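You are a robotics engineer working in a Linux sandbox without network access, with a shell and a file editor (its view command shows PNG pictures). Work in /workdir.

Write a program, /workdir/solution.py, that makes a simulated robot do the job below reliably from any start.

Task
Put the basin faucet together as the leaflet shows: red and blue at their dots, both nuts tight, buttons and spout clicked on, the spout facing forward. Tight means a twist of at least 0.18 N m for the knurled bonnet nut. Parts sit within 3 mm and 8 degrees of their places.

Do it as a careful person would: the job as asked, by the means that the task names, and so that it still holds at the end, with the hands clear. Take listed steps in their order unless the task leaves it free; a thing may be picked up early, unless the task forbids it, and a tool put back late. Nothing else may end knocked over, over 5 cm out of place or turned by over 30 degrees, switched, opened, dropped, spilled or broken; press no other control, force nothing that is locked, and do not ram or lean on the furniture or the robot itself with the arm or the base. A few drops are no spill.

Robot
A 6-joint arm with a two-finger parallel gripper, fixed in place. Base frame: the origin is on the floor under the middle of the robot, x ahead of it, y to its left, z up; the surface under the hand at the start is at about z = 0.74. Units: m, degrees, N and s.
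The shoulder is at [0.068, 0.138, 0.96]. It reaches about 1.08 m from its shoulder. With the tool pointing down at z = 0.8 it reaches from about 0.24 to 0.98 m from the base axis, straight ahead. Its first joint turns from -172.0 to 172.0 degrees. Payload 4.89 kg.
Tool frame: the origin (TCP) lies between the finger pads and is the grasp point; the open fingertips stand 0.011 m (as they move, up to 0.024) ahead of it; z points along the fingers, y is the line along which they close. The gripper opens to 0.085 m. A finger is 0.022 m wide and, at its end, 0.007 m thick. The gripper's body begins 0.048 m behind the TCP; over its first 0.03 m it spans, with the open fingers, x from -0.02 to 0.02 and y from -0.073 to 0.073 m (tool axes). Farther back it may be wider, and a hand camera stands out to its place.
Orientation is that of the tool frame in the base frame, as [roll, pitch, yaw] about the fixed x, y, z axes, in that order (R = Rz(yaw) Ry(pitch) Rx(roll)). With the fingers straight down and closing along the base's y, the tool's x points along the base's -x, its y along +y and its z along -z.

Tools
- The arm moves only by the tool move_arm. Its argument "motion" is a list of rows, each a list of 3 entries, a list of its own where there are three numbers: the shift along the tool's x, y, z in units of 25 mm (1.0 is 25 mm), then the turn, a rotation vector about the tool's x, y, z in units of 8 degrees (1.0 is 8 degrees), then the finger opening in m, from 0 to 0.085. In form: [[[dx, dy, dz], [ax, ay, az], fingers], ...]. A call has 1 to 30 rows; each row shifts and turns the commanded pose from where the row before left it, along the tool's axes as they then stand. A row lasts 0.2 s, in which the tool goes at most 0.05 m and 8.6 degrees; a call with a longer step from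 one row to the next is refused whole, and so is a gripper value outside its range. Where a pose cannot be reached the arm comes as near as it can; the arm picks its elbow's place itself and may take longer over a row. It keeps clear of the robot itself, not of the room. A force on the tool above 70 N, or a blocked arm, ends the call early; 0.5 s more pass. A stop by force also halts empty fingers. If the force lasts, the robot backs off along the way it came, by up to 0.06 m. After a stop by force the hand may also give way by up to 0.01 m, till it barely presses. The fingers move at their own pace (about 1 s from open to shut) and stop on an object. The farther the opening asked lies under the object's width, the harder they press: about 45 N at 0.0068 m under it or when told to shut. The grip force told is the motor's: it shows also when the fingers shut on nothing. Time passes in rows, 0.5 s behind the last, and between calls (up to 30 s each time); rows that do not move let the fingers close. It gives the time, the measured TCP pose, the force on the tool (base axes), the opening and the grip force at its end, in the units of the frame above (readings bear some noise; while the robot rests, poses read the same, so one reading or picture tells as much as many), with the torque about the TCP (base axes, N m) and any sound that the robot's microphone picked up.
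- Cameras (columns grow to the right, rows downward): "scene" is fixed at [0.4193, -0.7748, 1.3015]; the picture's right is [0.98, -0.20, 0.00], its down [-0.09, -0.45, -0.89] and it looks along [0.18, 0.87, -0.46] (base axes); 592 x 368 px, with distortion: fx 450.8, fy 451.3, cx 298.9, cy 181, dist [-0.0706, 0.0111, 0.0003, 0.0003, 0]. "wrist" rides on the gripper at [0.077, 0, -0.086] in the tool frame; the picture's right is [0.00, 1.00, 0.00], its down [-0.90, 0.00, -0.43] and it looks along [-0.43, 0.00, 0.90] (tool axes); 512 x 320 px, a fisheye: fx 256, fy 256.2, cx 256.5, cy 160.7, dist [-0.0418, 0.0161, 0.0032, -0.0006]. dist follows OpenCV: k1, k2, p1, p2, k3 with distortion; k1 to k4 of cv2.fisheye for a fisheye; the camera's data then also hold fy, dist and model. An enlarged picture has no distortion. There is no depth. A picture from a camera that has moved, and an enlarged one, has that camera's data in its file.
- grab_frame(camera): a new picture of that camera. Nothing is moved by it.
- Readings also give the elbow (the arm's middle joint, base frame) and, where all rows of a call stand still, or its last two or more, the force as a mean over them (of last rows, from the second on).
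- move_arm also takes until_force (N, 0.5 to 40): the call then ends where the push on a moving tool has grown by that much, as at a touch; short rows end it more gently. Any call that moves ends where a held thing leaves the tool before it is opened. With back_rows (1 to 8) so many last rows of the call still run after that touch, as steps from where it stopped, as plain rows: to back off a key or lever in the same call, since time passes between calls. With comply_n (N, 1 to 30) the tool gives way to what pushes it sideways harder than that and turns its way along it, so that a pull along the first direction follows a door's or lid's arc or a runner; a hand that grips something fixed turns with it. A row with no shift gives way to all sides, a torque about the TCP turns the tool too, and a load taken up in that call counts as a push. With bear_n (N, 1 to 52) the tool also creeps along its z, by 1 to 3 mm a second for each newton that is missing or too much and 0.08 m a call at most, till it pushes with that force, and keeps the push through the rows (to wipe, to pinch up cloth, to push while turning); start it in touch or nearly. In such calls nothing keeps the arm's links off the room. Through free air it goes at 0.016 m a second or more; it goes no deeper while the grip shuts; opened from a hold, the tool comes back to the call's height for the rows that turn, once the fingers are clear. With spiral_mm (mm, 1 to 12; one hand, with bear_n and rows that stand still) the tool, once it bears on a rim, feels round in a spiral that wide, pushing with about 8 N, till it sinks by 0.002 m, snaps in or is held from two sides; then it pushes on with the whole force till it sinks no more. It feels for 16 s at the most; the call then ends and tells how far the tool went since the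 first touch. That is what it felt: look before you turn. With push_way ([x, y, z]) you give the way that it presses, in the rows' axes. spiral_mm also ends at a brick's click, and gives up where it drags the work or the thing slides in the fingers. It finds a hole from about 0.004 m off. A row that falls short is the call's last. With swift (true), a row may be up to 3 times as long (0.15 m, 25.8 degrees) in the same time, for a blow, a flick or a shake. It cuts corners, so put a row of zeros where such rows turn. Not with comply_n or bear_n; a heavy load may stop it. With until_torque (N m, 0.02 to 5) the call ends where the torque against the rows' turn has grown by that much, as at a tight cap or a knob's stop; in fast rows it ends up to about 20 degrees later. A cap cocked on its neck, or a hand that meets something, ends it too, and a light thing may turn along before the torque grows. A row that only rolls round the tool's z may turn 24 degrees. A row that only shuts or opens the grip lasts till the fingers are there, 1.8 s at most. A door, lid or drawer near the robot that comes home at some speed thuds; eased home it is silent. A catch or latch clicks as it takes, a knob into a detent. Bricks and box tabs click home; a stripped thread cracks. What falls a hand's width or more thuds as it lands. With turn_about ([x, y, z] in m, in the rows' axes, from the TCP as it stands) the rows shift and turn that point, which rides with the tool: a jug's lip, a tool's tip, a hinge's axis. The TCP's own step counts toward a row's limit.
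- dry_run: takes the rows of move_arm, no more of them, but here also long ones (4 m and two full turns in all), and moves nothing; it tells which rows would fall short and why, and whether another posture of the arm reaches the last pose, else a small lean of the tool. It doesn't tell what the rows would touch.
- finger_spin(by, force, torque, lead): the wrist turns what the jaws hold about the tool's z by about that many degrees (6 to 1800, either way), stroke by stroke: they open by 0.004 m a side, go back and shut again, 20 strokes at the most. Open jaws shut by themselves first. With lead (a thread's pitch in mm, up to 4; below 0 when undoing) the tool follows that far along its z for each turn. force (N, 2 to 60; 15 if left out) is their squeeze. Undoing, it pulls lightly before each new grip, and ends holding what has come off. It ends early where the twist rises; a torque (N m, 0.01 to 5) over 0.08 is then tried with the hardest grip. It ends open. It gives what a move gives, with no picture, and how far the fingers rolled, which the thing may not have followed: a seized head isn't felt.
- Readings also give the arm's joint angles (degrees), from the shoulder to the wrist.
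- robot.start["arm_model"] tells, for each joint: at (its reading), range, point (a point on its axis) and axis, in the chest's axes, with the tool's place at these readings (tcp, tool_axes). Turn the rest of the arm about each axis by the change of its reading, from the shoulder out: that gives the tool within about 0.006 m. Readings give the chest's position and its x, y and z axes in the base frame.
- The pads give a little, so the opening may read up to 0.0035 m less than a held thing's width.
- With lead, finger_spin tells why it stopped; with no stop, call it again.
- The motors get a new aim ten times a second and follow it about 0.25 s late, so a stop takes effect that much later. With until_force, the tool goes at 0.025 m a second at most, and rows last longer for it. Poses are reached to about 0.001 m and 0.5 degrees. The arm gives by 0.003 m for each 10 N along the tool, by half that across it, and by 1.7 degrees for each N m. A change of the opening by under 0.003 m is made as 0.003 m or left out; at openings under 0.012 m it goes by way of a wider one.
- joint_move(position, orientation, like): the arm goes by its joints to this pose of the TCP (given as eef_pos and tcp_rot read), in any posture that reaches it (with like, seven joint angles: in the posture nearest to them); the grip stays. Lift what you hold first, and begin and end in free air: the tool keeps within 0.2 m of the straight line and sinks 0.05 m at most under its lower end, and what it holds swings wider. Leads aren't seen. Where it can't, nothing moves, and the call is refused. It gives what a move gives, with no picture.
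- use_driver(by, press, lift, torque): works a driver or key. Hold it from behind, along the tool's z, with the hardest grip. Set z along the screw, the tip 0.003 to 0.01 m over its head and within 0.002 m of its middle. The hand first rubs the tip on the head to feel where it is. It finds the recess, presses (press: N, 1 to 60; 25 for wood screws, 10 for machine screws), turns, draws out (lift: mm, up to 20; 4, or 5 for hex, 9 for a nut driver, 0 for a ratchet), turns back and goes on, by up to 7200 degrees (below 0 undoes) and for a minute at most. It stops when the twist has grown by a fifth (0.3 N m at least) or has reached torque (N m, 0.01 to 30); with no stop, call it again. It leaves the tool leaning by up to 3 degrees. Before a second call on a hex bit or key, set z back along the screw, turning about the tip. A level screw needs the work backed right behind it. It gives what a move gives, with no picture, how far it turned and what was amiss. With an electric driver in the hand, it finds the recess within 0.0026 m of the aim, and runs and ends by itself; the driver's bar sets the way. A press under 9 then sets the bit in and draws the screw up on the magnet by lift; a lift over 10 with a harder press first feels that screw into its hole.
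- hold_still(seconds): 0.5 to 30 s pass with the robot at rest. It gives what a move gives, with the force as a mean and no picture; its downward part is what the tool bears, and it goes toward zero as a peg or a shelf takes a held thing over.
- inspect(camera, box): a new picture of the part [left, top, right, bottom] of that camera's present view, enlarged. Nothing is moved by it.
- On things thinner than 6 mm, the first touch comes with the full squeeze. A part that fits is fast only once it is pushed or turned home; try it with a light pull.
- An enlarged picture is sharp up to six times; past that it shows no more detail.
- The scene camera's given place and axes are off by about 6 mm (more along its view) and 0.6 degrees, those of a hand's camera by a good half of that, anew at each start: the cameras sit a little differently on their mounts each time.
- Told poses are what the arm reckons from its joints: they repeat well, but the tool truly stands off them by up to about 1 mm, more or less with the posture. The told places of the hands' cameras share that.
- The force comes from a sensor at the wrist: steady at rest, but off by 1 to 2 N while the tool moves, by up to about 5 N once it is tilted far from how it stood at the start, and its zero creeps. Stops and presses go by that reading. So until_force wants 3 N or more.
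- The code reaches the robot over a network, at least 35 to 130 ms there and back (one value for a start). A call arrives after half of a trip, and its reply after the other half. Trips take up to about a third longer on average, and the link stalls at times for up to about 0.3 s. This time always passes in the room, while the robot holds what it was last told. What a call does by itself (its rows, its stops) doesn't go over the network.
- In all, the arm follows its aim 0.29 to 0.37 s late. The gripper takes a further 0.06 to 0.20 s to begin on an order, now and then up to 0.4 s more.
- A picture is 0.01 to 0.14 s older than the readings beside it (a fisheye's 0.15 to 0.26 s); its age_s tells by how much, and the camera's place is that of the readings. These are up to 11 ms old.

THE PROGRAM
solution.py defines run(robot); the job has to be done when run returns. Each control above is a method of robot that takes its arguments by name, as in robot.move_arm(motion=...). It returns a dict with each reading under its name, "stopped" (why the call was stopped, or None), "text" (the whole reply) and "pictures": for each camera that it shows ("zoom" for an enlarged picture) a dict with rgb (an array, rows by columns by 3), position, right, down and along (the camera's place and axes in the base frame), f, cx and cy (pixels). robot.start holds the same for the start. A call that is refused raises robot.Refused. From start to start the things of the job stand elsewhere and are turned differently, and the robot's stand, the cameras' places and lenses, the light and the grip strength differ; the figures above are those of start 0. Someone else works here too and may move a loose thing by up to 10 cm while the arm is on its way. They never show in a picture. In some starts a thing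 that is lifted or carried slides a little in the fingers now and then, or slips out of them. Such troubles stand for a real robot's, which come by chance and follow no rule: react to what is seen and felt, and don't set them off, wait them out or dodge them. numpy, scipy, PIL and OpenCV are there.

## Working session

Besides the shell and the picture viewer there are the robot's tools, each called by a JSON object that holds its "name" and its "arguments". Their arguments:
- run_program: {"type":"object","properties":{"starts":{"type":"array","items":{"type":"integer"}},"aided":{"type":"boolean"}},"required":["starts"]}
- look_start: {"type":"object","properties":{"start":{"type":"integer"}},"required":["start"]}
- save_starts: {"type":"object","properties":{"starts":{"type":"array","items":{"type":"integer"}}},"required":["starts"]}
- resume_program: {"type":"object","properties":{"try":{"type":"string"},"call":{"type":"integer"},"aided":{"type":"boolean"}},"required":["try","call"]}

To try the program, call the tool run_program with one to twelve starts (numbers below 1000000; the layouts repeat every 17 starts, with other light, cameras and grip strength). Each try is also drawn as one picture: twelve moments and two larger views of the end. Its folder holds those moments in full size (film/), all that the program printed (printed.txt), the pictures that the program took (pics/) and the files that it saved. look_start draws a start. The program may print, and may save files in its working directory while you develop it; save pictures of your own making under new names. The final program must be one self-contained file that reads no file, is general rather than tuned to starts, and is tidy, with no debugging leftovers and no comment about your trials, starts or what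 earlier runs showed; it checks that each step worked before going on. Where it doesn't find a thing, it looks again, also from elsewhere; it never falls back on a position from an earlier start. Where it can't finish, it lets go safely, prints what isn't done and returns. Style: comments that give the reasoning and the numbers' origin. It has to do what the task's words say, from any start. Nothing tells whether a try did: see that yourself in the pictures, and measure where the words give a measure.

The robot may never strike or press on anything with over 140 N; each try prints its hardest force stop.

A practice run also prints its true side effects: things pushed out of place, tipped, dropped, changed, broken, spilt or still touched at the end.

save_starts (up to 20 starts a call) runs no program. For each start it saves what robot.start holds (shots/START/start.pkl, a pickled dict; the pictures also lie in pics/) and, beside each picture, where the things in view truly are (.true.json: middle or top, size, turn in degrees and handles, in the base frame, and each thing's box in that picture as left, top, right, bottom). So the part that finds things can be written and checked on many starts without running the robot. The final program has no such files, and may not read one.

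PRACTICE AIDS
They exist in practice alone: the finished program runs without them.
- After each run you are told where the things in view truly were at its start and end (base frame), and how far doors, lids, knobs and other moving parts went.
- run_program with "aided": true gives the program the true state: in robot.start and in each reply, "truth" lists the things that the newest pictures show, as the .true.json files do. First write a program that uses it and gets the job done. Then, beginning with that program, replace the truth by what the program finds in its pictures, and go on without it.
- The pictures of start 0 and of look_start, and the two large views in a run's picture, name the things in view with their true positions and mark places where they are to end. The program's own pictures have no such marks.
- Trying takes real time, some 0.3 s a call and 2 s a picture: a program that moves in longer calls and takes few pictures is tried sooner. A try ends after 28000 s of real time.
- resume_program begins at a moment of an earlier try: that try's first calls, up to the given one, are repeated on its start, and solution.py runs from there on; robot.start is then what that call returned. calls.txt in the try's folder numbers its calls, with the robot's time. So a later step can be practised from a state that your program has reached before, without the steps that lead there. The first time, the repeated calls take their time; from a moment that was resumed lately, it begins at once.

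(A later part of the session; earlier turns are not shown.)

```bash
cd /workdir; ls; wc -l src/*.py; cat src/a_geometry.py src/b_things.py
```

```text
__pycache__
dev
pics
runs
shots
solution.py
src
src_v1
start0
tmp
  278 src/a_geometry.py
  127 src/b_things.py
    3 src/build.py
  229 src/c_vision.py
  222 src/d_search.py
  194 src/e_arm.py
   98 src/f_world.py
  211 src/g_scout.py
  227 src/h_hands.py
  248 src/i_job.py
 1837 total
"""Assemble the basin faucet of the leaflet with one arm and its hand camera.

Every thing is modelled by a few cylinders and boxes. The models are fitted to
pictures to find the things, to see how a part lies in the fingers and to check
that it sits; the same models keep the hand clear of what it must not touch.

Poses are 4 x 4 matrices in the robot's base frame, in metres. The sizes of the
things are in millimetres, measured in enlarged pictures and with the gripper.
"""
import contextlib
import functools
import itertools
from collections import namedtuple

import cv2
import numpy as np
from scipy.spatial import cKDTree
from scipy.spatial.transform import Rotation

MM = 0.001
TABLE = 0.74  # height of the work surface, as the task gives it
X, Y, Z = np.eye(3)


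class Setback(Exception):
    """A step went wrong in a way that a fresh look and another try may mend."""


# ---------------------------------------------------------------- geometry

def unit(v):
    return v / (np.linalg.norm(v, axis=-1, keepdims=True) + 1e-12)


def pose(rotation=np.eye(3), position=(0, 0, 0)):
    matrix = np.eye(4)
    matrix[:3, :3], matrix[:3, 3] = rotation, position
    return matrix


def shift(vector):
    return pose(position=vector)


def twist(motion):
    """The pose for six numbers: a shift, then a rotation vector in radians."""
    return pose(cv2.Rodrigues(np.array(motion[3:], float))[0], motion[:3])


def turn(axis, degrees):
    return twist(np.r_[0, 0, 0, axis * np.radians(degrees)])


def about(point, motion):
    """A turn carried out about a point instead of the origin."""
    return shift(point) @ motion @ shift(-point)


def untwist(matrix):
    return np.r_[matrix[:3, 3], Rotation.from_matrix(matrix[:3, :3]).as_rotvec()]


def inverse(matrix):
    return pose(matrix[:3, :3].T, -matrix[:3, :3].T @ matrix[:3, 3])


def carry(matrix, points):
    return points @ matrix[:3, :3].T + matrix[:3, 3]


def angle(a, b):
    return np.degrees(np.arccos(np.clip(unit(a) @ unit(b), -1, 1)))


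def heading(vector):
    return np.degrees(np.arctan2(vector[1], vector[0]))


def skew_of(place, seat, period):
    """By how many degrees a pose is turned about z from a seat, for a thing that repeats with that period."""
    return period and (heading(place[:3, 0]) - heading(seat[:3, 0]) + period / 2) % period - period / 2


def height_of(place):
    """How many mm a point or a pose lies over the table."""
    return ((place[2, 3] if place.ndim == 2 else place[2]) - TABLE) / MM


def axes_along(z):
    """Right-handed axes whose third is z."""
    x = unit(np.cross(Y if abs(z[1]) < 0.9 else X, z))
    return np.column_stack([x, np.cross(z, x), z])


def spaced(low, high, step):
    """Evenly spread values at most step apart that keep off both ends."""
    count = max(1, int(np.ceil((high - low) / step)))
    return low + (np.arange(count) + 0.5) * (high - low) / count


def circle(radius, step):
    """Unit vectors round the z axis, about step apart on a circle of that radius."""
    turns = spaced(0, 2 * np.pi, min(step / radius, np.pi / 4))
    return np.column_stack([np.cos(turns), np.sin(turns), 0 * turns])


# ------------------------------------------------------------------ solids

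# What a pixel may show, as bits. Chrome counts as grey where it mirrors the
# ceiling or the walls; elsewhere it takes on the colour of the table.
GREEN, GREY, WOOD, BRASS, RED, BLUE, BLACK = (1 << bit for bit in range(7))

# radii is None for a box, else the radius at the lower and the upper end; rims
# tells which ends show an edge; bore is the radius of a hole along the axis.
Solid = namedtuple("Solid", "frame half paint radii rims bore")


def bar(start, end, radius, paint, taper=0, rims=(0, 1), bore=0):
    """A cylinder, or with taper a cone that widens by so much, between two points."""
    start, end = np.array(start) * MM, np.array(end) * MM
    frame = pose(axes_along(unit(end - start)), (start + end) / 2)
    radii = np.array([radius, radius + taper]) * MM
    half = [radii.mean(), radii.mean(), np.linalg.norm(end - start) / 2]
    return Solid(frame, half, paint, radii, rims, bore * MM)


def drum(radius, low, high, paint, at=(0, 0), **details):
    return bar((*at, low), (*at, high), radius, paint, **details)


def box(xs, ys, zs, paint, rims=(0, 1)):
    low, high = np.sort([xs, ys, zs]).T * MM
    return Solid(shift((low + high) / 2), (high - low) / 2, paint, None, rims, 0)


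def creases(solid, step):
    """Yield points on a solid's sharp edges, and the edges' directions there."""
    for end in solid.rims:
        height = Z * solid.half[2] * (2 * end - 1)
        if solid.radii is not None:
            for radius in filter(None, (solid.radii[end], solid.bore)):
                out = circle(radius, step)
                yield out * radius + height, np.cross(Z, out)
            continue
        for axis, side in itertools.product((0, 1), (-1, 1)):
            way, out = np.eye(3)[axis], np.eye(3)[1 - axis] * side
            along = spaced(-solid.half[axis], solid.half[axis], step)[:, None]
            yield along * way + out * solid.half + height, 0 * along + way
    if solid.radii is None and len(solid.rims) == 2:
        along = spaced(-solid.half[2], solid.half[2], step)[:, None]
        for corner in itertools.product((-1, 1), (-1, 1), (0,)):
            yield along * Z + solid.half * corner, 0 * along + Z


def skin(solid, step=3 * MM):
    """Points all over a solid's surface."""
    ticks = [np.linspace(-h, h, int(2 * h / step) + 2) for h in solid.half]
    grid = np.stack(np.meshgrid(*ticks), -1).reshape(-1, 3)
    grid = grid[np.isclose(abs(grid), solid.half).any(1)]
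    if solid.radii is not None:
        radius = np.interp(grid[:, 2], ticks[2][[0, -1]], solid.radii)
        reach = np.hypot(grid[:, 0], grid[:, 1]) + 1e-9
        side = np.isclose(abs(grid[:, :2]), solid.half[0]).any(1)
        grid[:, :2] *= np.where(side | (reach > radius), radius / reach, 1)[:, None]
    return carry(solid.frame, grid)


class Shape:
    """A union of solids in its own frame; grain is the spacing of its samples."""

    def __init__(self, solids, grain=1.5):
        self.solids, self.grain = solids, grain * MM
        self.axes = np.array([s.frame[:3, :3] for s in solids])
        self.centres = np.array([s.frame[:3, 3] for s in solids])
        self.half = np.array([s.half for s in solids])
        self.round = np.array([s.radii is not None for s in solids])
        self.paint = np.array([s.paint for s in solids])
        self.bore = np.array([s.bore for s in solids])
        signs = np.array(list(itertools.product((-1, 1), repeat=3)))
        self.corners = np.vstack([carry(s.frame, signs * s.half) for s in solids])
        self.middle = (self.corners.min(0) + self.corners.max(0)) / 2
        self.radius = np.linalg.norm(self.corners - self.middle, axis=1).max()

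    def skin(self):
        return np.vstack([skin(s) for s in self.solids])

    def creases(self):
        return [(carry(s.frame, points), ways @ s.frame[:3, :3].T)
                for s in self.solids for points, ways in creases(s, self.grain)]

    def edges(self, eye):
        """Points and directions of the creases and of the outline as seen from eye."""
        found = list(self.creases)
        for solid in self.solids:
            if solid.radii is None:
                continue
            x, y, z = carry(inverse(solid.frame), eye)
            slope = np.diff(solid.radii)[0] / (2 * solid.half[2])
            # The outline of a cone is where its tangent plane holds the eye.
            cosine = (solid.half[0] + slope * z) / np.hypot(x, y)
            if abs(cosine) >= 1:
                continue
            along = spaced(-solid.half[2], solid.half[2], self.grain)[:, None]
            for side in np.arctan2(y, x) + np.arccos(cosine) * np.array([-1, 1]):
                out = np.array([np.cos(side), np.sin(side), 0])
                way = Z + slope * out
                found.append((carry(solid.frame, out * solid.half[0] + along * way),
                              0 * along + solid.frame[:3, :3] @ unit(way)))
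        return found

    def distance(self, points):
        """How far each point lies outside the shape (inside: below zero)."""
        local = abs((points - self.centres[:, None]) @ self.axes)
        flat = local[self.round]
        flat[..., 0], flat[..., 1] = np.hypot(flat[..., 0], flat[..., 1]), 0
        local[self.round] = flat
        over = local - self.half[:, None]
        outside = np.linalg.norm(np.maximum(over, 0), axis=-1)
        return (outside + np.minimum(over.max(-1), 0)).min(0)

    def cast(self, eye, rays, grow=0.0):
        """How far each ray goes till it meets the grown shape (inf: never), and which solid."""
        start = (eye - self.centres[:, None]) @ self.axes
        way = rays @ self.axes + 1e-12
        half = np.maximum(self.half[:, None] + grow, 1e-5)
        middle, spread = -start / way, half / abs(way)
        # For a cylinder one circle takes the place of the two pairs of side planes.
        o, d = start[self.round, :, :2], way[self.round, :, :2]
        speed = (d * d).sum(-1, keepdims=True)
        nearest = -(o * d).sum(-1, keepdims=True) / speed
        room = half[self.round, :, :1] ** 2 - ((o + nearest * d) ** 2).sum(-1, keepdims=True)
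        middle[self.round, :, :2] = nearest
        spread[self.round, :, :2] = np.sign(room) * np.sqrt(abs(room) / speed)
        enter, leave = (middle - spread).max(-1), (middle + spread).min(-1)
        depth = np.where((enter < leave) & (enter > 0), enter, np.inf)
        return depth.min(0), depth.argmin(0)

    def surface(self, points, solid):
        """The normals at points on these solids, and whether each lies in a bore."""
        local = np.einsum("ni,nij->nj", points - self.centres[solid], self.axes[solid])
        face = (abs(local) - self.half[solid]).argmax(1)
        reach = np.hypot(local[:, 0], local[:, 1])
        normals = np.eye(3)[face] * np.sign(local)
        side = self.round[solid] & (reach > self.half[solid, 0] - 1e-6)
        normals[side] = unit(local[side] * [1, 1, 0])
        return np.einsum("nij,nj->ni", self.axes[solid], normals), reach < self.bore[solid]


class Body(namedtuple("Body", "shape pose")):
    """A shape at a place."""

    def at(self, place):
        return Body(self.shape, place)

    def middle(self):
        return carry(self.pose, self.shape.middle)

    def skin(self):
        return carry(self.pose, self.shape.skin)

    def distance(self, points):
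        return self.shape.distance(carry(inverse(self.pose), points))

    def cast(self, eye, rays, grow=0.0):
        return self.shape.cast(carry(inverse(self.pose), eye), rays @ self.pose[:3, :3], grow)


def first_hit(bodies, eye, rays, grow):
    """How far each ray goes till it meets one of the bodies."""
    depth = np.full(len(rays), np.inf)
    for body in bodies:
        aside = np.linalg.norm(np.cross(body.middle() - eye, rays), axis=1)
        near = aside < body.shape.radius + grow
        if near.any():
            depth[near] = np.minimum(depth[near], body.cast(eye, rays[near], grow)[0])
    return depth


# -------------------------------------------------------------- the things
# Each part has its origin in the middle of its foot and z along its axis.

# A line in a part on which both pads can bear, the part's width across it, and
# the steps in degrees in which the closing direction can go round that line.
Hold = namedtuple("Hold", "start end width step")


class Part(Shape):
    """A piece of the kit.

    mark is the paint by which it is first noticed and the size of that patch;
    period is the turn about z after which it is the same again (0: it is round);
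    fingertips is their height on it in the working grip, from above on the first hold.
    """

    def __init__(self, solids, mark, period, holds, fingertips, grain=1):
        super().__init__(solids, grain)
        self.mark, self.size, self.period, self.fingertips = mark[0], mark[1] * MM, period, fingertips * MM
        self.holds = [Hold(np.array(a) * MM, np.array(b) * MM, width * MM, step) for a, b, width, step in holds]


def upright_hold(low, high, width, step=15):
    return (0, 0, low), (0, 0, high), width, step


def bevelled(radius, low, high, bevel, paint, rims=(0, 1), at=(0, 0), bore=0, underbore=0):
    """A cylinder whose upper edge is cut off at 45 degrees, with the holes in its top and its foot."""
    return [drum(radius, low, high - bevel, paint, at, rims=rims, bore=underbore),
            drum(radius, high - bevel, high, paint, at, taper=-bevel, rims=(1,), bore=bore)]


def cartridge(colour):
    """A body with a coloured band, a neck, a square stem for the handle and a pin for the button."""
    solids = [drum(9.9, 0, 4.3, 0, rims=(0,)), drum(9.9, 4.3, 16.2, colour), drum(9.9, 16.2, 20.7, BRASS, rims=(1,)),
              *bevelled(7, 20.7, 37.1, 1.3, BRASS), box((-4.4, 4.4), (-4.4, 4.4), (37.1, 52.3), BRASS),
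              *bevelled(2.9, 52.3, 60, 1.5, BRASS)]
    return Part(solids, (BRASS, 16), 90, [upright_hold(38, 52, 8.8, 90), upright_hold(1, 20, 19.8)], 39)


def handle():
    """A square hub with a square hole and four arms that end in knobs."""
    solids = [box((-10.3, 10.3), (-10.3, 10.3), (0, 15.4), GREY)._replace(bore=5.5 * MM),
              box((-5, 5), (-5, 5), (14, 15.4), 0, rims=(1,))]
    for way in (X, Y, -X, -Y):
        a, b, c, d, e = (reach * way + 8 * Z for reach in (10, 20.3, 23, 25.5, 28.4))
        solids += [bar(a, b, 3.6, GREY, rims=()), bar(b, c, 3.4, GREY, taper=2.1, rims=()),
                   bar(c, d, 5.5, GREY), bar(d, e, 5.5, GREY, taper=-3, rims=(1,))]
    return Part(solids, (GREY, 40), 90, [upright_hold(5.5, 10.5, 56.8, 90)], 2)


def spout():
    """A tube that rises from its socket, runs 100 mm along x and turns down to the nozzle."""
    quarter = np.linspace(0, np.pi / 2, 5)
    line = ([(0, 0, 27.8)] + [(26.5 - 26.5 * np.cos(a), 0, 63.5 + 26.5 * np.sin(a)) for a in quarter]
            + [(84 + 16 * np.sin(a), 0, 74 + 16 * np.cos(a)) for a in quarter] + [(100, 0, 57.1)])
    solids = [*bevelled(15.2, 0, 27.8, 3.3, GREY, underbore=11.6), drum(12.3, 45.3, 57.1, GREY, at=(100, 0)),
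              *(bar(a, b, 11.5, GREY, rims=()) for a, b in zip(line, line[1:]))]
    holds = [upright_hold(32, 68, 23, 180), upright_hold(32, 68, 23), ((24, 0, 90), (86, 0, 90), 23, 15)]
    return Part(solids, (GREY, 23), 360, holds, 36, grain=2)


# The base has x from the left socket to the right one and its front at -y.
SOCKETS = ((-100, 0), (100, 0))
DOTS = ((-100, -38), (100, -38))
POST, GUIDE = (0, -6), (0, 27)


def base():
    solids = [box((-150, 150), (-44.5, 44.5), (0, 20), WOOD, rims=()),
              box((-128, 128), (-30, 36), (20, 30), GREY, rims=()),
              box((-172, 172), (-11, 11), (0, 6), 0, rims=()),
              drum(16, 30, 34, 0, at=POST, rims=()), *bevelled(9, 34, 60, 2, BRASS, at=POST, rims=(1,)),
              drum(6.7, 30, 53.6, 0, at=GUIDE, rims=(1,))]
    for socket, dot in zip(SOCKETS, DOTS):
        solids += [*bevelled(14.3, 30, 54.4, 0.9, BRASS, rims=(), at=socket, bore=12),
                   drum(4.6, 20, 21, RED | BLUE, at=dot, rims=(1,))]
    return Shape(solids, grain=1)


BASE = base()
HOLDER = (-83.5, 0)  # where the lift rod stands on the spout rest
REST = Shape([box((-94.6, 94.6), (-29.8, 29.8), (0, 11.5), WOOD),
              box((27.8, 57), (-21.8, 21.8), (11.5, 55.2), WOOD, rims=(1,)),
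              drum(8.1, 11.5, 32, GREY, at=HOLDER, rims=(1,)), drum(9.1, 11.5, 29.5, GREY, at=(-55.5, 0), rims=(1,))],
             grain=3)
CARTRIDGE = {colour: cartridge(colour) for colour in (RED, BLUE)}
BUTTON = {colour: Part(bevelled(9, 0, 10.8, 2.1, colour), (colour, 18), 0, [upright_hold(0, 8.7, 18)], 2)
          for colour in (RED, BLUE)}
NUT = Part([drum(17.7, 0, 12, BRASS, rims=(0,), bore=14.5), drum(17.7, 12, 15.4, BRASS, rims=(1,), bore=7.6)],
           (BRASS, 36), 0, [upright_hold(0, 15.4, 36.4)], 3, grain=1.5)
COVER = Part(bevelled(21.9, 0, 40.2, 2, GREY, bore=7.7, underbore=19.5), (GREY, 40), 0,
             [upright_hold(0, 38, 43.7)], 22, grain=1.5)
HANDLE = handle()
SEAL = Part([drum(15.5, 0, 8, BLACK, bore=9.5)], (BLACK, 30), 0, [upright_hold(0, 8, 31)], 1.5)
SPOUT = spout()
SPAN = np.array([0.05, 0, 0.09])  # the middle of the spout's level run
ROD = Part([drum(2.3, 0, 67, GREY, rims=(0,)), *bevelled(6.9, 67, 81.3, 2.2, GREY)], (GREY, 14), 0,
           [upright_hold(67, 79, 13.7)], 64)

# Large things come first: once found, they explain patches that small ones might be taken for.
KIT = {"spout": SPOUT, "lift rod": ROD, "hot cover": COVER, "cold cover": COVER, "hot nut": NUT, "cold nut": NUT,
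       "hot cartridge": CARTRIDGE[RED], "cold cartridge": CARTRIDGE[BLUE], "hot button": BUTTON[RED],
       "cold button": BUTTON[BLUE], "seal": SEAL, "hot handle": HANDLE, "cold handle": HANDLE}


def squeezed_seal(closing):
    """The seal as it looks between pads that close along this direction: 24 mm wide, but as long as before."""
    return Shape([drum(12, 0, 8, BLACK, at=side * np.cross(closing, Z)[:2], bore=6) for side in (-3.5, 3.5)])


def fingertip(width):
    """How far the fingertips stand ahead of the TCP; they swing on links 57 mm long."""
    return 0.011 + 0.94 * (np.sqrt(0.0571 ** 2 - (width / 2 - 0.0049) ** 2) - 0.043)


@functools.lru_cache
def gripper(width):
    """The gripper in the tool frame: two fingers, two knuckles, palm, coupling, camera and wrist."""
    half, tip = width / 2 / MM, fingertip(width) / MM
    span = max(half + 31, 64)
    return Shape([*(box((-11, 11), (side * half, side * (half + 7.5)), (tip - 37, tip), 0) for side in (-1, 1)),
                  *(box((-14, 14), (side * half, side * (half + 22)), (tip - 50, tip - 36), 0) for side in (-1, 1)),
                  box((-20, 20), (-span, span), (-100, tip - 50), 0), drum(42, -150, -70, 0),
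                  box((30, 105), (-22, 22), (-135, -72), 0), drum(45, -290, -150, 0)])
```

```bash
cd /workdir; cat src/c_vision.py src/d_search.py
```

```text
# ------------------------------------------------------------------ vision

# Where each paint lies in the plane of log(red / green) and log(blue / green),
# counted from the table's own colour so that the light's cast drops out. Light
# and shade stretch each paint from a point to a line.
PAINT_LINES = {GREEN: ((-0.15, 0.02), (0.02, 0)), GREY: ((0.02, 0.21), (0.25, 0.02)),
               WOOD: ((0.38, -0.1), (0.56, -0.4)), BRASS: ((0.22, -0.45), (0.5, -1.4)),
               RED: ((0.95, 0), (1.5, 0)), BLUE: ((-0.2, 0.45), (-0.6, 0.66))}


def tones(rgb, blur):
    """Log brightness and the two log colour ratios of each pixel."""
    logs = np.log(cv2.GaussianBlur(rgb.astype(np.float32), (0, 0), blur) + 4)
    return np.dstack([logs.mean(2), logs[..., 0] - logs[..., 1], logs[..., 2] - logs[..., 1]])


def table_colour(pictures):
    """The colour ratios of the table: the most common among the greenish pixels."""
    ratios = np.vstack([tones(p["rgb"], 1)[::4, ::4, 1:].reshape(-1, 2) for p in pictures])
    ratios = ratios[(ratios < -0.04).all(1)]
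    colour = np.median(ratios, 0)
    for _ in range(4):
        colour = ratios[np.linalg.norm(ratios - colour, axis=1) < 0.06].mean(0)
    return colour


def camera_pose(picture):
    axes = np.column_stack([picture[key] for key in ("right", "down", "along")])
    return pose(Rotation.from_matrix(axes).as_matrix(), picture["position"])


class Lens:
    """What the pictures of the hand camera share: its error of mounting and its colour cast."""

    def __init__(self, green):
        self.mount, self.green = np.eye(4), green


class View:
    """An enlarged picture, which is a plain pinhole picture, with the hand that shows in it."""

    def __init__(self, picture, lens, tool, width):
        self.told, self.lens = camera_pose(picture), lens
        self.f, self.centre = picture["f"], np.array([picture["cx"], picture["cy"]])
        self.size = np.array(picture["rgb"].shape[1::-1])
        self.hand = Body(Shape(gripper(width).solids[:-2]), tool)
        # Chrome often differs from the table in colour alone, so colour counts double.
        self.tones = tones(picture["rgb"], 0.8) * np.float32([1, 2, 2])
        smooth = tones(picture["rgb"], 1.1)
        ratios, gaps = smooth[..., 1:] - np.float32(lens.green), []
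        for a, b in np.float32(list(PAINT_LINES.values())):
            share = np.clip((ratios - a) @ (b - a) / ((b - a) @ (b - a)), 0, 1)
            gaps.append(np.linalg.norm(ratios - a - share[..., None] * (b - a), axis=2))
        self.paint = np.uint8(list(PAINT_LINES))[np.argmin(gaps, 0)]
        # Black rubber is about a third as bright as the table; what is tinged green may be mere shadow.
        green = self.paint == GREEN
        level = np.median(smooth[green, 0] if green.any() else smooth[..., 0])
        self.paint[(self.paint & (GREEN | GREY) > 0) & (smooth[..., 0] < level - 0.55 - 0.15 * green)] |= BLACK
        coarse = np.stack(np.meshgrid(*(spaced(0, size, 6) for size in self.size)), -1)
        depth = self.hand.cast(self.eye, self.rays(coarse.reshape(-1, 2)), 1.5 * MM)[0]
        hidden = np.uint8(np.isfinite(depth)).reshape(coarse.shape[:2])
        self.paint[cv2.resize(hidden, self.size, interpolation=cv2.INTER_NEAREST) > 0] = 0

    @property
    def pose(self):
        return self.told @ self.lens.mount

    @property
    def eye(self):
        return self.pose[:3, 3]

    def pixels(self, points):
        local = carry(inverse(self.pose), points)
        return self.centre + self.f * local[..., :2] / np.maximum(local[..., 2:], 1e-3)

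    def rays(self, pixels):
        return unit(np.c_[(pixels - self.centre) / self.f, np.ones(len(pixels))]) @ self.pose[:3, :3].T

    def within(self, pixels):
        return ((pixels >= 1) & (pixels <= self.size - 2)).all(-1)

    def shows(self, points, others):
        """Which points lie in the picture, clear of the hand and of the other bodies."""
        rays = points - self.eye
        depth = first_hit([self.hand, *others], self.eye, unit(rays), 1 * MM)
        return self.within(self.pixels(points)) & (depth > np.linalg.norm(rays, axis=1) - 2 * MM)

    def paint_at(self, points):
        """The paint bits that the picture shows at these points; 0 outside it or behind the hand."""
        pixels = self.pixels(points)
        column, row = np.moveaxis(np.clip(pixels + 0.5, 0, self.size - 1).astype(int), -1, 0)
        return self.paint[row, column] * self.within(pixels)


def paint_template(view, body, others):
    """Points on a body and on the table round it, with the paints that they should show."""
    eye, middle, shape = view.eye, body.middle(), body.shape
    step = max(shape.grain, shape.radius / 40)
    ticks = spaced(-shape.radius - 4 * step, shape.radius + 4 * step, step)
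    grid = np.stack(np.meshgrid(ticks, ticks, [0]), -1).reshape(-1, 3)
    rays = unit(middle + grid @ axes_along(unit(middle - eye)).T - eye)
    depth, solid = body.cast(eye, rays)
    hit = np.isfinite(depth)
    points = eye + rays[hit] * depth[hit, None]
    normals, hollow = shape.surface(carry(inverse(body.pose), points), solid[hit])
    normals = normals @ body.pose[:3, :3].T
    mirrored = rays[hit, 2] - 2 * (rays[hit] * normals).sum(1) * normals[:, 2]
    paints = shape.paint[solid[hit]]
    telling = (paints > 0) & ~hollow & ((paints != GREY) | (mirrored > 0.2)) & view.shows(points, others)
    gap = cv2.distanceTransform(np.uint8(~hit).reshape(len(ticks), -1), cv2.DIST_L2, 3).ravel()
    rim = rays[(gap > 1.5) & (gap < 3.5)]
    rim = eye + rim[np.isinf(first_hit(others, eye, rim, 2 * MM))] * np.linalg.norm(middle - eye)
    return np.vstack([points[telling], rim]), np.r_[paints[telling], np.full(len(rim), GREEN)]


def paint_match(views, body, others, shifts=np.zeros((1, 3))):
    """How well the colours fit the body, from 0 to 1, for each of these shifts of it.

    Every paint of the body has to fit, however little there is of it, and so has
    the table round it: the result is the geometric mean over them. A paint that
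    can't be seen at all counts against the body, unseen table doesn't.
    """
    groups = [GREEN, *sorted(set(body.shape.paint) - {0})]
    good, count = np.ones((len(groups), len(shifts))), np.full((len(groups), len(shifts)), 4.0)
    good[0] = 4
    for view in views:
        points, paints = paint_template(view, body, others)
        for index, paint in enumerate(groups):
            some = points[paints == paint]
            seen = view.paint_at(some[::len(some) // 80 + 1, None] + shifts)
            weight = len(some) / max(1, len(seen))
            count[index] += weight * (seen > 0).sum(0)
            good[index] += weight * (seen & paint > 0).sum(0)
    return np.exp(np.log(good / count).mean(0))


def edge_samples(view, body, others, reach):
    """The body's visible edges and the steps of tone that the picture shows across them.

    Returns the points, the direction across each, and for each a row of offsets
    up to reach with the strength (0 to 1) of a step at that offset.
    """
    eye = view.eye
    found = body.shape.edges(carry(inverse(body.pose), eye))
    points = carry(body.pose, np.vstack([points for points, _ in found]))
    ways = np.vstack([ways for _, ways in found]) @ body.pose[:3, :3].T
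    rays, depth = unit(points - eye), np.linalg.norm(points - eye, axis=1)
    across = np.cross(ways, rays)
    keep = ((np.linalg.norm(across, axis=1) > 0.3) & view.shows(points, others)
            & (body.cast(eye, rays, -0.4 * MM)[0] > depth - 1 * MM))
    points, ways, across = points[keep], ways[keep], unit(across[keep])
    if not keep.any():
        return points, across, np.zeros((0, 1)), np.zeros((0, 1))
    step = max(depth.mean() / view.f, reach / 14)
    offsets = np.arange(-round(reach / step) - 2, round(reach / step) + 3) * step
    # Three rows side by side along the edge: steps that run another way wash out.
    profile = 0
    for along in (-0.7 * MM, 0, 0.7 * MM):
        row = (points + along * ways)[:, None] + offsets[:, None] * across[:, None]
        profile += cv2.remap(view.tones, np.float32(view.pixels(row)), None, cv2.INTER_LINEAR,
                             borderMode=cv2.BORDER_REPLICATE) / 3
    rise = np.linalg.norm(profile[:, 2:] - profile[:, :-2], axis=2)
    left, peak, right = rise[:, :-2], rise[:, 1:-1], rise[:, 2:]
    summit = (peak > left) & (peak >= right)
    between = summit * (left - right) / np.minimum(2 * (left - 2 * peak + right), -1e-6)
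    # A step of 0.08, some four times the grain of a poor picture, counts half.
    return points, across, offsets[2:-2] + between * step, summit * peak ** 2 / (peak ** 2 + 0.08 ** 2)


def edge_match(views, body, others):
    """The share of the body's visible edges that the pictures bear out."""
    support = [[]]
    for view in views:
        _, _, offsets, strength = edge_samples(view, body, others, 1.5 * MM)
        spread = np.hypot(0.3 * MM, 0.7 * np.linalg.norm(body.middle() - view.eye) / view.f)
        support.append((strength * np.exp(-0.5 * (offsets / spread) ** 2)).max(1))
    return np.concatenate(support).sum() / (sum(map(len, support)) + 10)


def freedom(shifts, turns, axes=np.eye(3)):
    """The ways in which a fit may move a body: how far (mm, degrees) along and about these axes."""
    scales = np.r_[np.multiply(shifts, MM), np.radians(turns)]
    return (np.kron(np.eye(2), axes) * scales)[:, scales > 0]


ON_TABLE = freedom((5, 5, 0), (0, 0, 10))
ANY_WAY = freedom((5, 5, 5), (10, 10, 10))


def fit(views, body, others, free, reach, calibrate=False):
    """Move the body, by about reach at most, till its edges lie on those of the pictures.

    Chrome and threads show many false edges. So each point is drawn to all steps
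    near it, the less the farther they are, and that nearness narrows round by round.
    With calibrate the camera's mounting is fitted too; it is off by about 3 mm
    and 0.3 degrees.
    """
    if not views:
        return body
    lens = views[0].lens
    mount_free = freedom((3, 3, 3), (0.4, 0.4, 0.4))[:, :6 * calibrate]
    last = np.hypot(0.15 * MM, 0.6 * np.mean([np.linalg.norm(body.middle() - v.eye) / v.f for v in views]))
    total = np.zeros(free.shape[1] + mount_free.shape[1])
    for spreads in np.geomspace(max(reach / 2, last), last, 16).reshape(4, 4):
        middle, rows = body.middle(), []
        for view in views:
            points, across, offsets, strength = edge_samples(view, body, others, 2.5 * spreads[0])
            moved = np.c_[across, np.cross(points - middle, across)] @ free
            local, normal = carry(inverse(view.pose), points), across @ view.pose[:3, :3]
            slopes = np.c_[moved, -np.c_[normal, np.cross(local, normal)] @ mount_free]
            rows.append((slopes, offsets, strength))
        change = 0 * total
        for spread in spreads:
            # The points' errors are far from independent, so each counts a tenth
            # against the wish to move no farther than free suggests.
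            matrix, vector = np.eye(len(total)), -total
            for slopes, offsets, strength in rows:
                pull = strength * np.exp(-0.5 * ((offsets - (slopes @ change)[:, None]) / spread) ** 2)
                pull *= 0.1 / spread ** 2 / (pull.sum(1, keepdims=True) + 0.2)
                matrix += slopes.T * pull.sum(1) @ slopes
                vector = vector + slopes.T @ (pull * offsets).sum(1)
            change = np.linalg.solve(matrix, vector)
        total += change
        own, mount = np.split(change, [free.shape[1]])
        body = body.at(about(middle, twist(free @ own)) @ body.pose)
        lens.mount = lens.mount @ twist(mount_free @ mount)
    return body


# ------------------------------------------------------------ finding things

CELL = 4 * MM  # the maps of the table have cells this wide


def square(centre, reach, step=CELL):
    """A level grid of points round a centre, as rows by columns by 3."""
    ticks = np.arange(-round(reach / step), round(reach / step) + 1) * step
    return centre + np.stack(np.meshgrid(ticks, ticks, [0]), -1)[:, :, 0]


def disc(diameter):
    cells = int(diameter / CELL) | 1
    return cv2.getStructuringElement(cv2.MORPH_ELLIPSE, (cells, cells))


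def paint_share(views, points, paint):
    """For each point, the share of the views that show this paint there."""
    seen = np.array([view.paint_at(points) for view in views])
    return np.float32((seen & paint > 0).sum(0) / ((seen > 0).sum(0) + 0.5))


def footprint(bodies, grid, margin):
    """Which cells of a grid lie under the bodies, or within margin of that."""
    mask = np.zeros(grid.shape[:2], np.uint8)
    for body in bodies:
        for solid in body.shape.corners.reshape(-1, 8, 3):
            cells = (carry(body.pose, solid) - grid[0, 0])[:, :2] / CELL
            cv2.fillConvexPoly(mask, cv2.convexHull(np.int32(cells.round())), 1)
    return cv2.dilate(mask, disc(2 * margin)) > 0


def peaks(score, grid, apart, count):
    """The best points of a map that lie so far apart, down to a quarter of the very best."""
    score, found = score.copy(), []
    least = max(score.max() / 4, 0.02)
    while len(found) < count and score.max() > least:
        found.append(grid[np.unravel_index(score.argmax(), score.shape)])
        score[np.linalg.norm(grid - found[-1], axis=-1) < apart] = 0
    return found


def patches(views, grid, paint, size, allowed, count):
    """Where patches of a paint, about size across, lie on the grid's level."""
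    share = paint_share(views, grid, paint) * allowed
    inner, outer = (cv2.GaussianBlur(share, (0, 0), factor * size / CELL) for factor in (0.3, 1))
    return peaks((inner - outer) * allowed, grid, 0.8 * size, count)


def best_views(views, point, count=5):
    """The views that show a point, those that show it largest first."""
    showing = [view for view in views if view.paint_at(point)]
    return sorted(showing, key=lambda view: np.linalg.norm(point - view.eye) / view.f)[:count]


def best_shift(views, body, others, shifts):
    """The body at the shift where the colours fit best, and how well they do."""
    scores = paint_match(views, body, others, shifts)
    # The top is flat where colour can't tell, so take the middle of it.
    top = shifts[scores > 0.99 * scores.max()].mean(0)
    return scores.max(), body.at(shift(top) @ body.pose)


def resting(shape, attitude, point, floor=TABLE):
    """The shape in that attitude with its middle over a point and its lowest spot on the floor."""
    middle, lowest = carry(attitude, shape.middle), carry(attitude, shape.skin)[:, 2].min()
    return Body(shape, shift([point[0] - middle[0], point[1] - middle[1], floor - lowest]) @ attitude)


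def search(views, shape, spots, attitudes, reach, others):
    """Try the attitudes at each spot and up to reach from it; the results, best first."""
    shifts = square(np.zeros(3), reach, max(reach / 10, 1.5 * MM)).reshape(-1, 3)
    found = [best_shift(best_views(views, spot), resting(shape, attitude, spot), others, shifts)
             for spot in spots for attitude in attitudes]
    return sorted(found, key=lambda result: -result[0])


def yaws(span, step):
    return [turn(Z, degrees) for degrees in np.arange(0, span, step)]


def quality(views, body, others):
    """How well the pictures bear a body out, by colours and edges together; 0 to 1."""
    return np.sqrt(paint_match(views, body, others)[0] * edge_match(views, body, others))


# A thing that is where the model has it scores 0.5 to 0.9, and look-alikes stay under 0.5. Wide
# views show small parts poorly, so there even a faint likeness is worth a closer look.
FAINT, LIKELY, SURE = 0.31, 0.45, 0.6


def best_fit(views, guesses, others, free, reach):
    """Fit each guess; the quality and the body of the best."""
    fitted = [fit(views, guess, others, free, reach) for guess in guesses]
    return max(((quality(views, body, others), body) for body in fitted), key=lambda result: result[0],
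               default=(0, None))


def upright(body):
    return body.pose[2, 2] > np.cos(np.radians(12))


def refit(views, guesses, others, reach=3 * MM):
    """Like best_fit for guesses of one attitude; what stands flat on the table is kept so."""
    flat = abs(guesses[0].pose[2, 2]) > 0.9999 and abs(guesses[0].skin()[:, 2].min() - TABLE) < 0.1 * MM
    return best_fit(views, guesses, others, ON_TABLE if flat else ANY_WAY, reach)


def fallen_attitudes(part):
    """How a part may have come to rest other than upright, in groups that are tried as one."""
    lying = [yaw @ turn(Y, 90) @ turn(Z, 45) for yaw in yaws(360, 20)]
    return [lying, [turn(X, 180)]] if part in (NUT, COVER, *BUTTON.values()) else [lying]


def find_part(views, part, spots, others, fallen):
    """The quality and the body of the best fit of a small part at any of the spots."""
    standing = [] if part is ROD else [yaws(part.period or 1, 15)]
    found = [(0, None)]
    for spot, attitudes in itertools.product(spots, standing + fallen_attitudes(part) * fallen):
        near = best_views(views, spot)
        guesses = search(near, part, [spot], attitudes, max(0.012, 0.8 * part.radius * fallen), others)
        # Colour tells little about the turn of a square stem, so the edges have to choose among several.
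        if guesses[0][0] > 0.25:
            found.append(refit(near, [body for _, body in guesses[:3:2] + guesses[1::3][:2]], others))
    return max(found, key=lambda result: result[0])


def find_rest(views, table, others):
    spots = patches(views, table.grid + 0.012 * Z, WOOD, 0.08, table.top & ~footprint(others, table.grid, 0.01), 2)
    guesses = search(views, REST, spots, yaws(360, 15), 0.06, others)
    return best_fit(views, [body for _, body in guesses[:3]], others, ON_TABLE, 0.01)


def base_guess(views, table):
    """The base, from two patches of brass on wood that lie as far apart as its sockets."""
    wood = cv2.blur(paint_share(views, table.grid + 0.02 * Z, WOOD), (25, 25)) > 0.1
    spots = patches(views, table.grid + 0.045 * Z, BRASS, 0.026, table.top & wood, 12)
    found = [result for left, right in itertools.permutations(spots, 2)
             if abs(np.linalg.norm(right - left) - (SOCKETS[1][0] - SOCKETS[0][0]) * MM) < 0.02
             for result in search(views, BASE, [(left + right) / 2],
                                  [turn(Z, heading(right - left) + more) for more in (-3, 0, 3)], 0.012, [])]
    return max(found, key=lambda result: result[0], default=(0, None))


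def grey_streaks(views, points, others):
    """For each point of a lattice, the share of the views that show a narrow grey streak there."""
    grey, seen = np.zeros((2, *points.shape[:3]), np.float32)
    for view in views:
        # Grey areas much wider than the tube are the leaflet, the plate or a cover; they tell nothing.
        size = int(0.034 * view.f / np.linalg.norm(points.mean((0, 1, 2)) - view.eye)) | 1
        dull = np.float32((view.paint & GREY > 0) | (view.paint == 0))
        kernel = cv2.getStructuringElement(cv2.MORPH_ELLIPSE, (size + 8, size + 8))
        telling = (cv2.dilate(np.uint8(cv2.blur(dull, (size, size)) > 0.85), kernel) == 0) & (view.paint > 0)
        # The streak lies on the tube's upper side, some 5 mm over its axis.
        pixels = np.float32(view.pixels(points + 5 * MM * Z)).reshape(-1, points.shape[2], 2)
        for total, layer in ((grey, dull * telling), (seen, np.float32(telling))):
            layer = cv2.GaussianBlur(layer, (0, 0), size / 10)
            total += cv2.remap(layer, pixels, None, cv2.INTER_LINEAR).reshape(total.shape)
    volume = grey / np.maximum(seen, 3)
    for body in others:
        near = np.linalg.norm(points - body.middle(), axis=-1) < body.shape.radius
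        volume[near] *= body.distance(points[near]) > 5 * MM
    return volume


def spout_guesses(views, table, centre, others, count):
    """Poses of the spout, which may lie any way up, in which its tube runs through grey streaks."""
    points = square(np.r_[centre[:2], TABLE], 0.22) + np.arange(0, 0.14, CELL)[:, None, None, None] * Z
    # A streak that under a third of the views show counts against a pose; the table does so firmly.
    volume = grey_streaks(views, points, others) * table.at(table.top, points) - 0.3
    volume[:2] = -1
    stretches = [(s.frame, spaced(-s.half[2], s.half[2], 0.012)) for s in SPOUT.solids if s.half[2] > 3 * MM]
    axis = np.vstack([carry(frame, along[:, None] * Z) for frame, along in stretches] + [[0, 0, 0], [0.1, 0, 0.045]])
    ways = np.vstack([0 * along[:, None] + frame[:3, 2] for frame, along in stretches] + [-Z, -Z])

    def score(rotations, places):
        cells = ((axis - SPAN) @ rotations.swapaxes(-1, -2) + places[..., None, :] - points[0, 0, 0]) / CELL
        column, row, level = np.moveaxis(np.clip(cells + 0.5, 0, np.array(volume.shape[::-1]) - 1).astype(int), -1, 0)
        # Upright stretches mirror the table and tell nothing; the two end faces show when they face up.
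        rise = rotations[..., 2, :] @ ways.T
        weights = np.c_[1.05 - rise[:, :-2] ** 2, 2 * np.maximum(rise[:, -2:], 0)]
        afloat = np.maximum(level.min(-1) * CELL - 0.025, 0)
        return (weights * volume[level, row, column]).sum(-1) - 200 * afloat

    # Try many turns about the likeliest points, then let the best of them climb.
    spots = peaks(volume + 0.3, points, 0.012, 60)
    if not spots:
        return []
    random = np.random.default_rng(0)
    turns = Rotation.random(6000, random).as_matrix()
    rotations = np.vstack([turns[np.argsort(-score(turns, spot))[:10]] for spot in spots])
    places = np.repeat(spots, 10, axis=0)
    scores = score(rotations, places)
    for size in np.geomspace(1, 0.15, 200):
        nudges = random.normal(0, size, (len(places), 6))
        tried = Rotation.from_rotvec(0.15 * nudges[:, :3]).as_matrix() @ rotations, places + 5 * MM * nudges[:, 3:]
        new = score(*tried)
        better = new > scores
        rotations[better], places[better], scores[better] = tried[0][better], tried[1][better], new[better]
    guesses = []
    for index in np.argsort(-scores):
        place = pose(rotations[index], places[index]) @ shift(-SPAN)
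        if len(guesses) < count and all(abs(carry(place, axis) - carry(g.pose, axis)).max() > 0.012 for g in guesses):
            guesses.append(Body(SPOUT, place))
    return guesses


def find_spout(views, table, centre, others):
    """The quality and the body of the best fit of the spout near a point."""
    found = best_fit(views, spout_guesses(views, table, centre, others, 10), others, ANY_WAY, 6 * MM)
    if found[1] is None or found[0] > SURE:
        return found
    # Of a standing spout only the level run shows as a streak, so try every way to hang the rest from that.
    guesses = []
    for flip, swing in itertools.product((0, 180), range(0, 360, 10)):
        guess = found[1].at(found[1].pose @ about(SPAN, turn(Z, flip) @ turn(X, swing)))
        skin = guess.skin()[::7]
        if abs(skin[:, 2].min() - TABLE) < 0.02 and min(body.distance(skin).min() for body in others) > -0.01:
            guesses.append(fit(views, guess, others, ANY_WAY, 12 * MM))
    return best_fit(views, [found[1], *guesses], others, ANY_WAY, 4 * MM)
```

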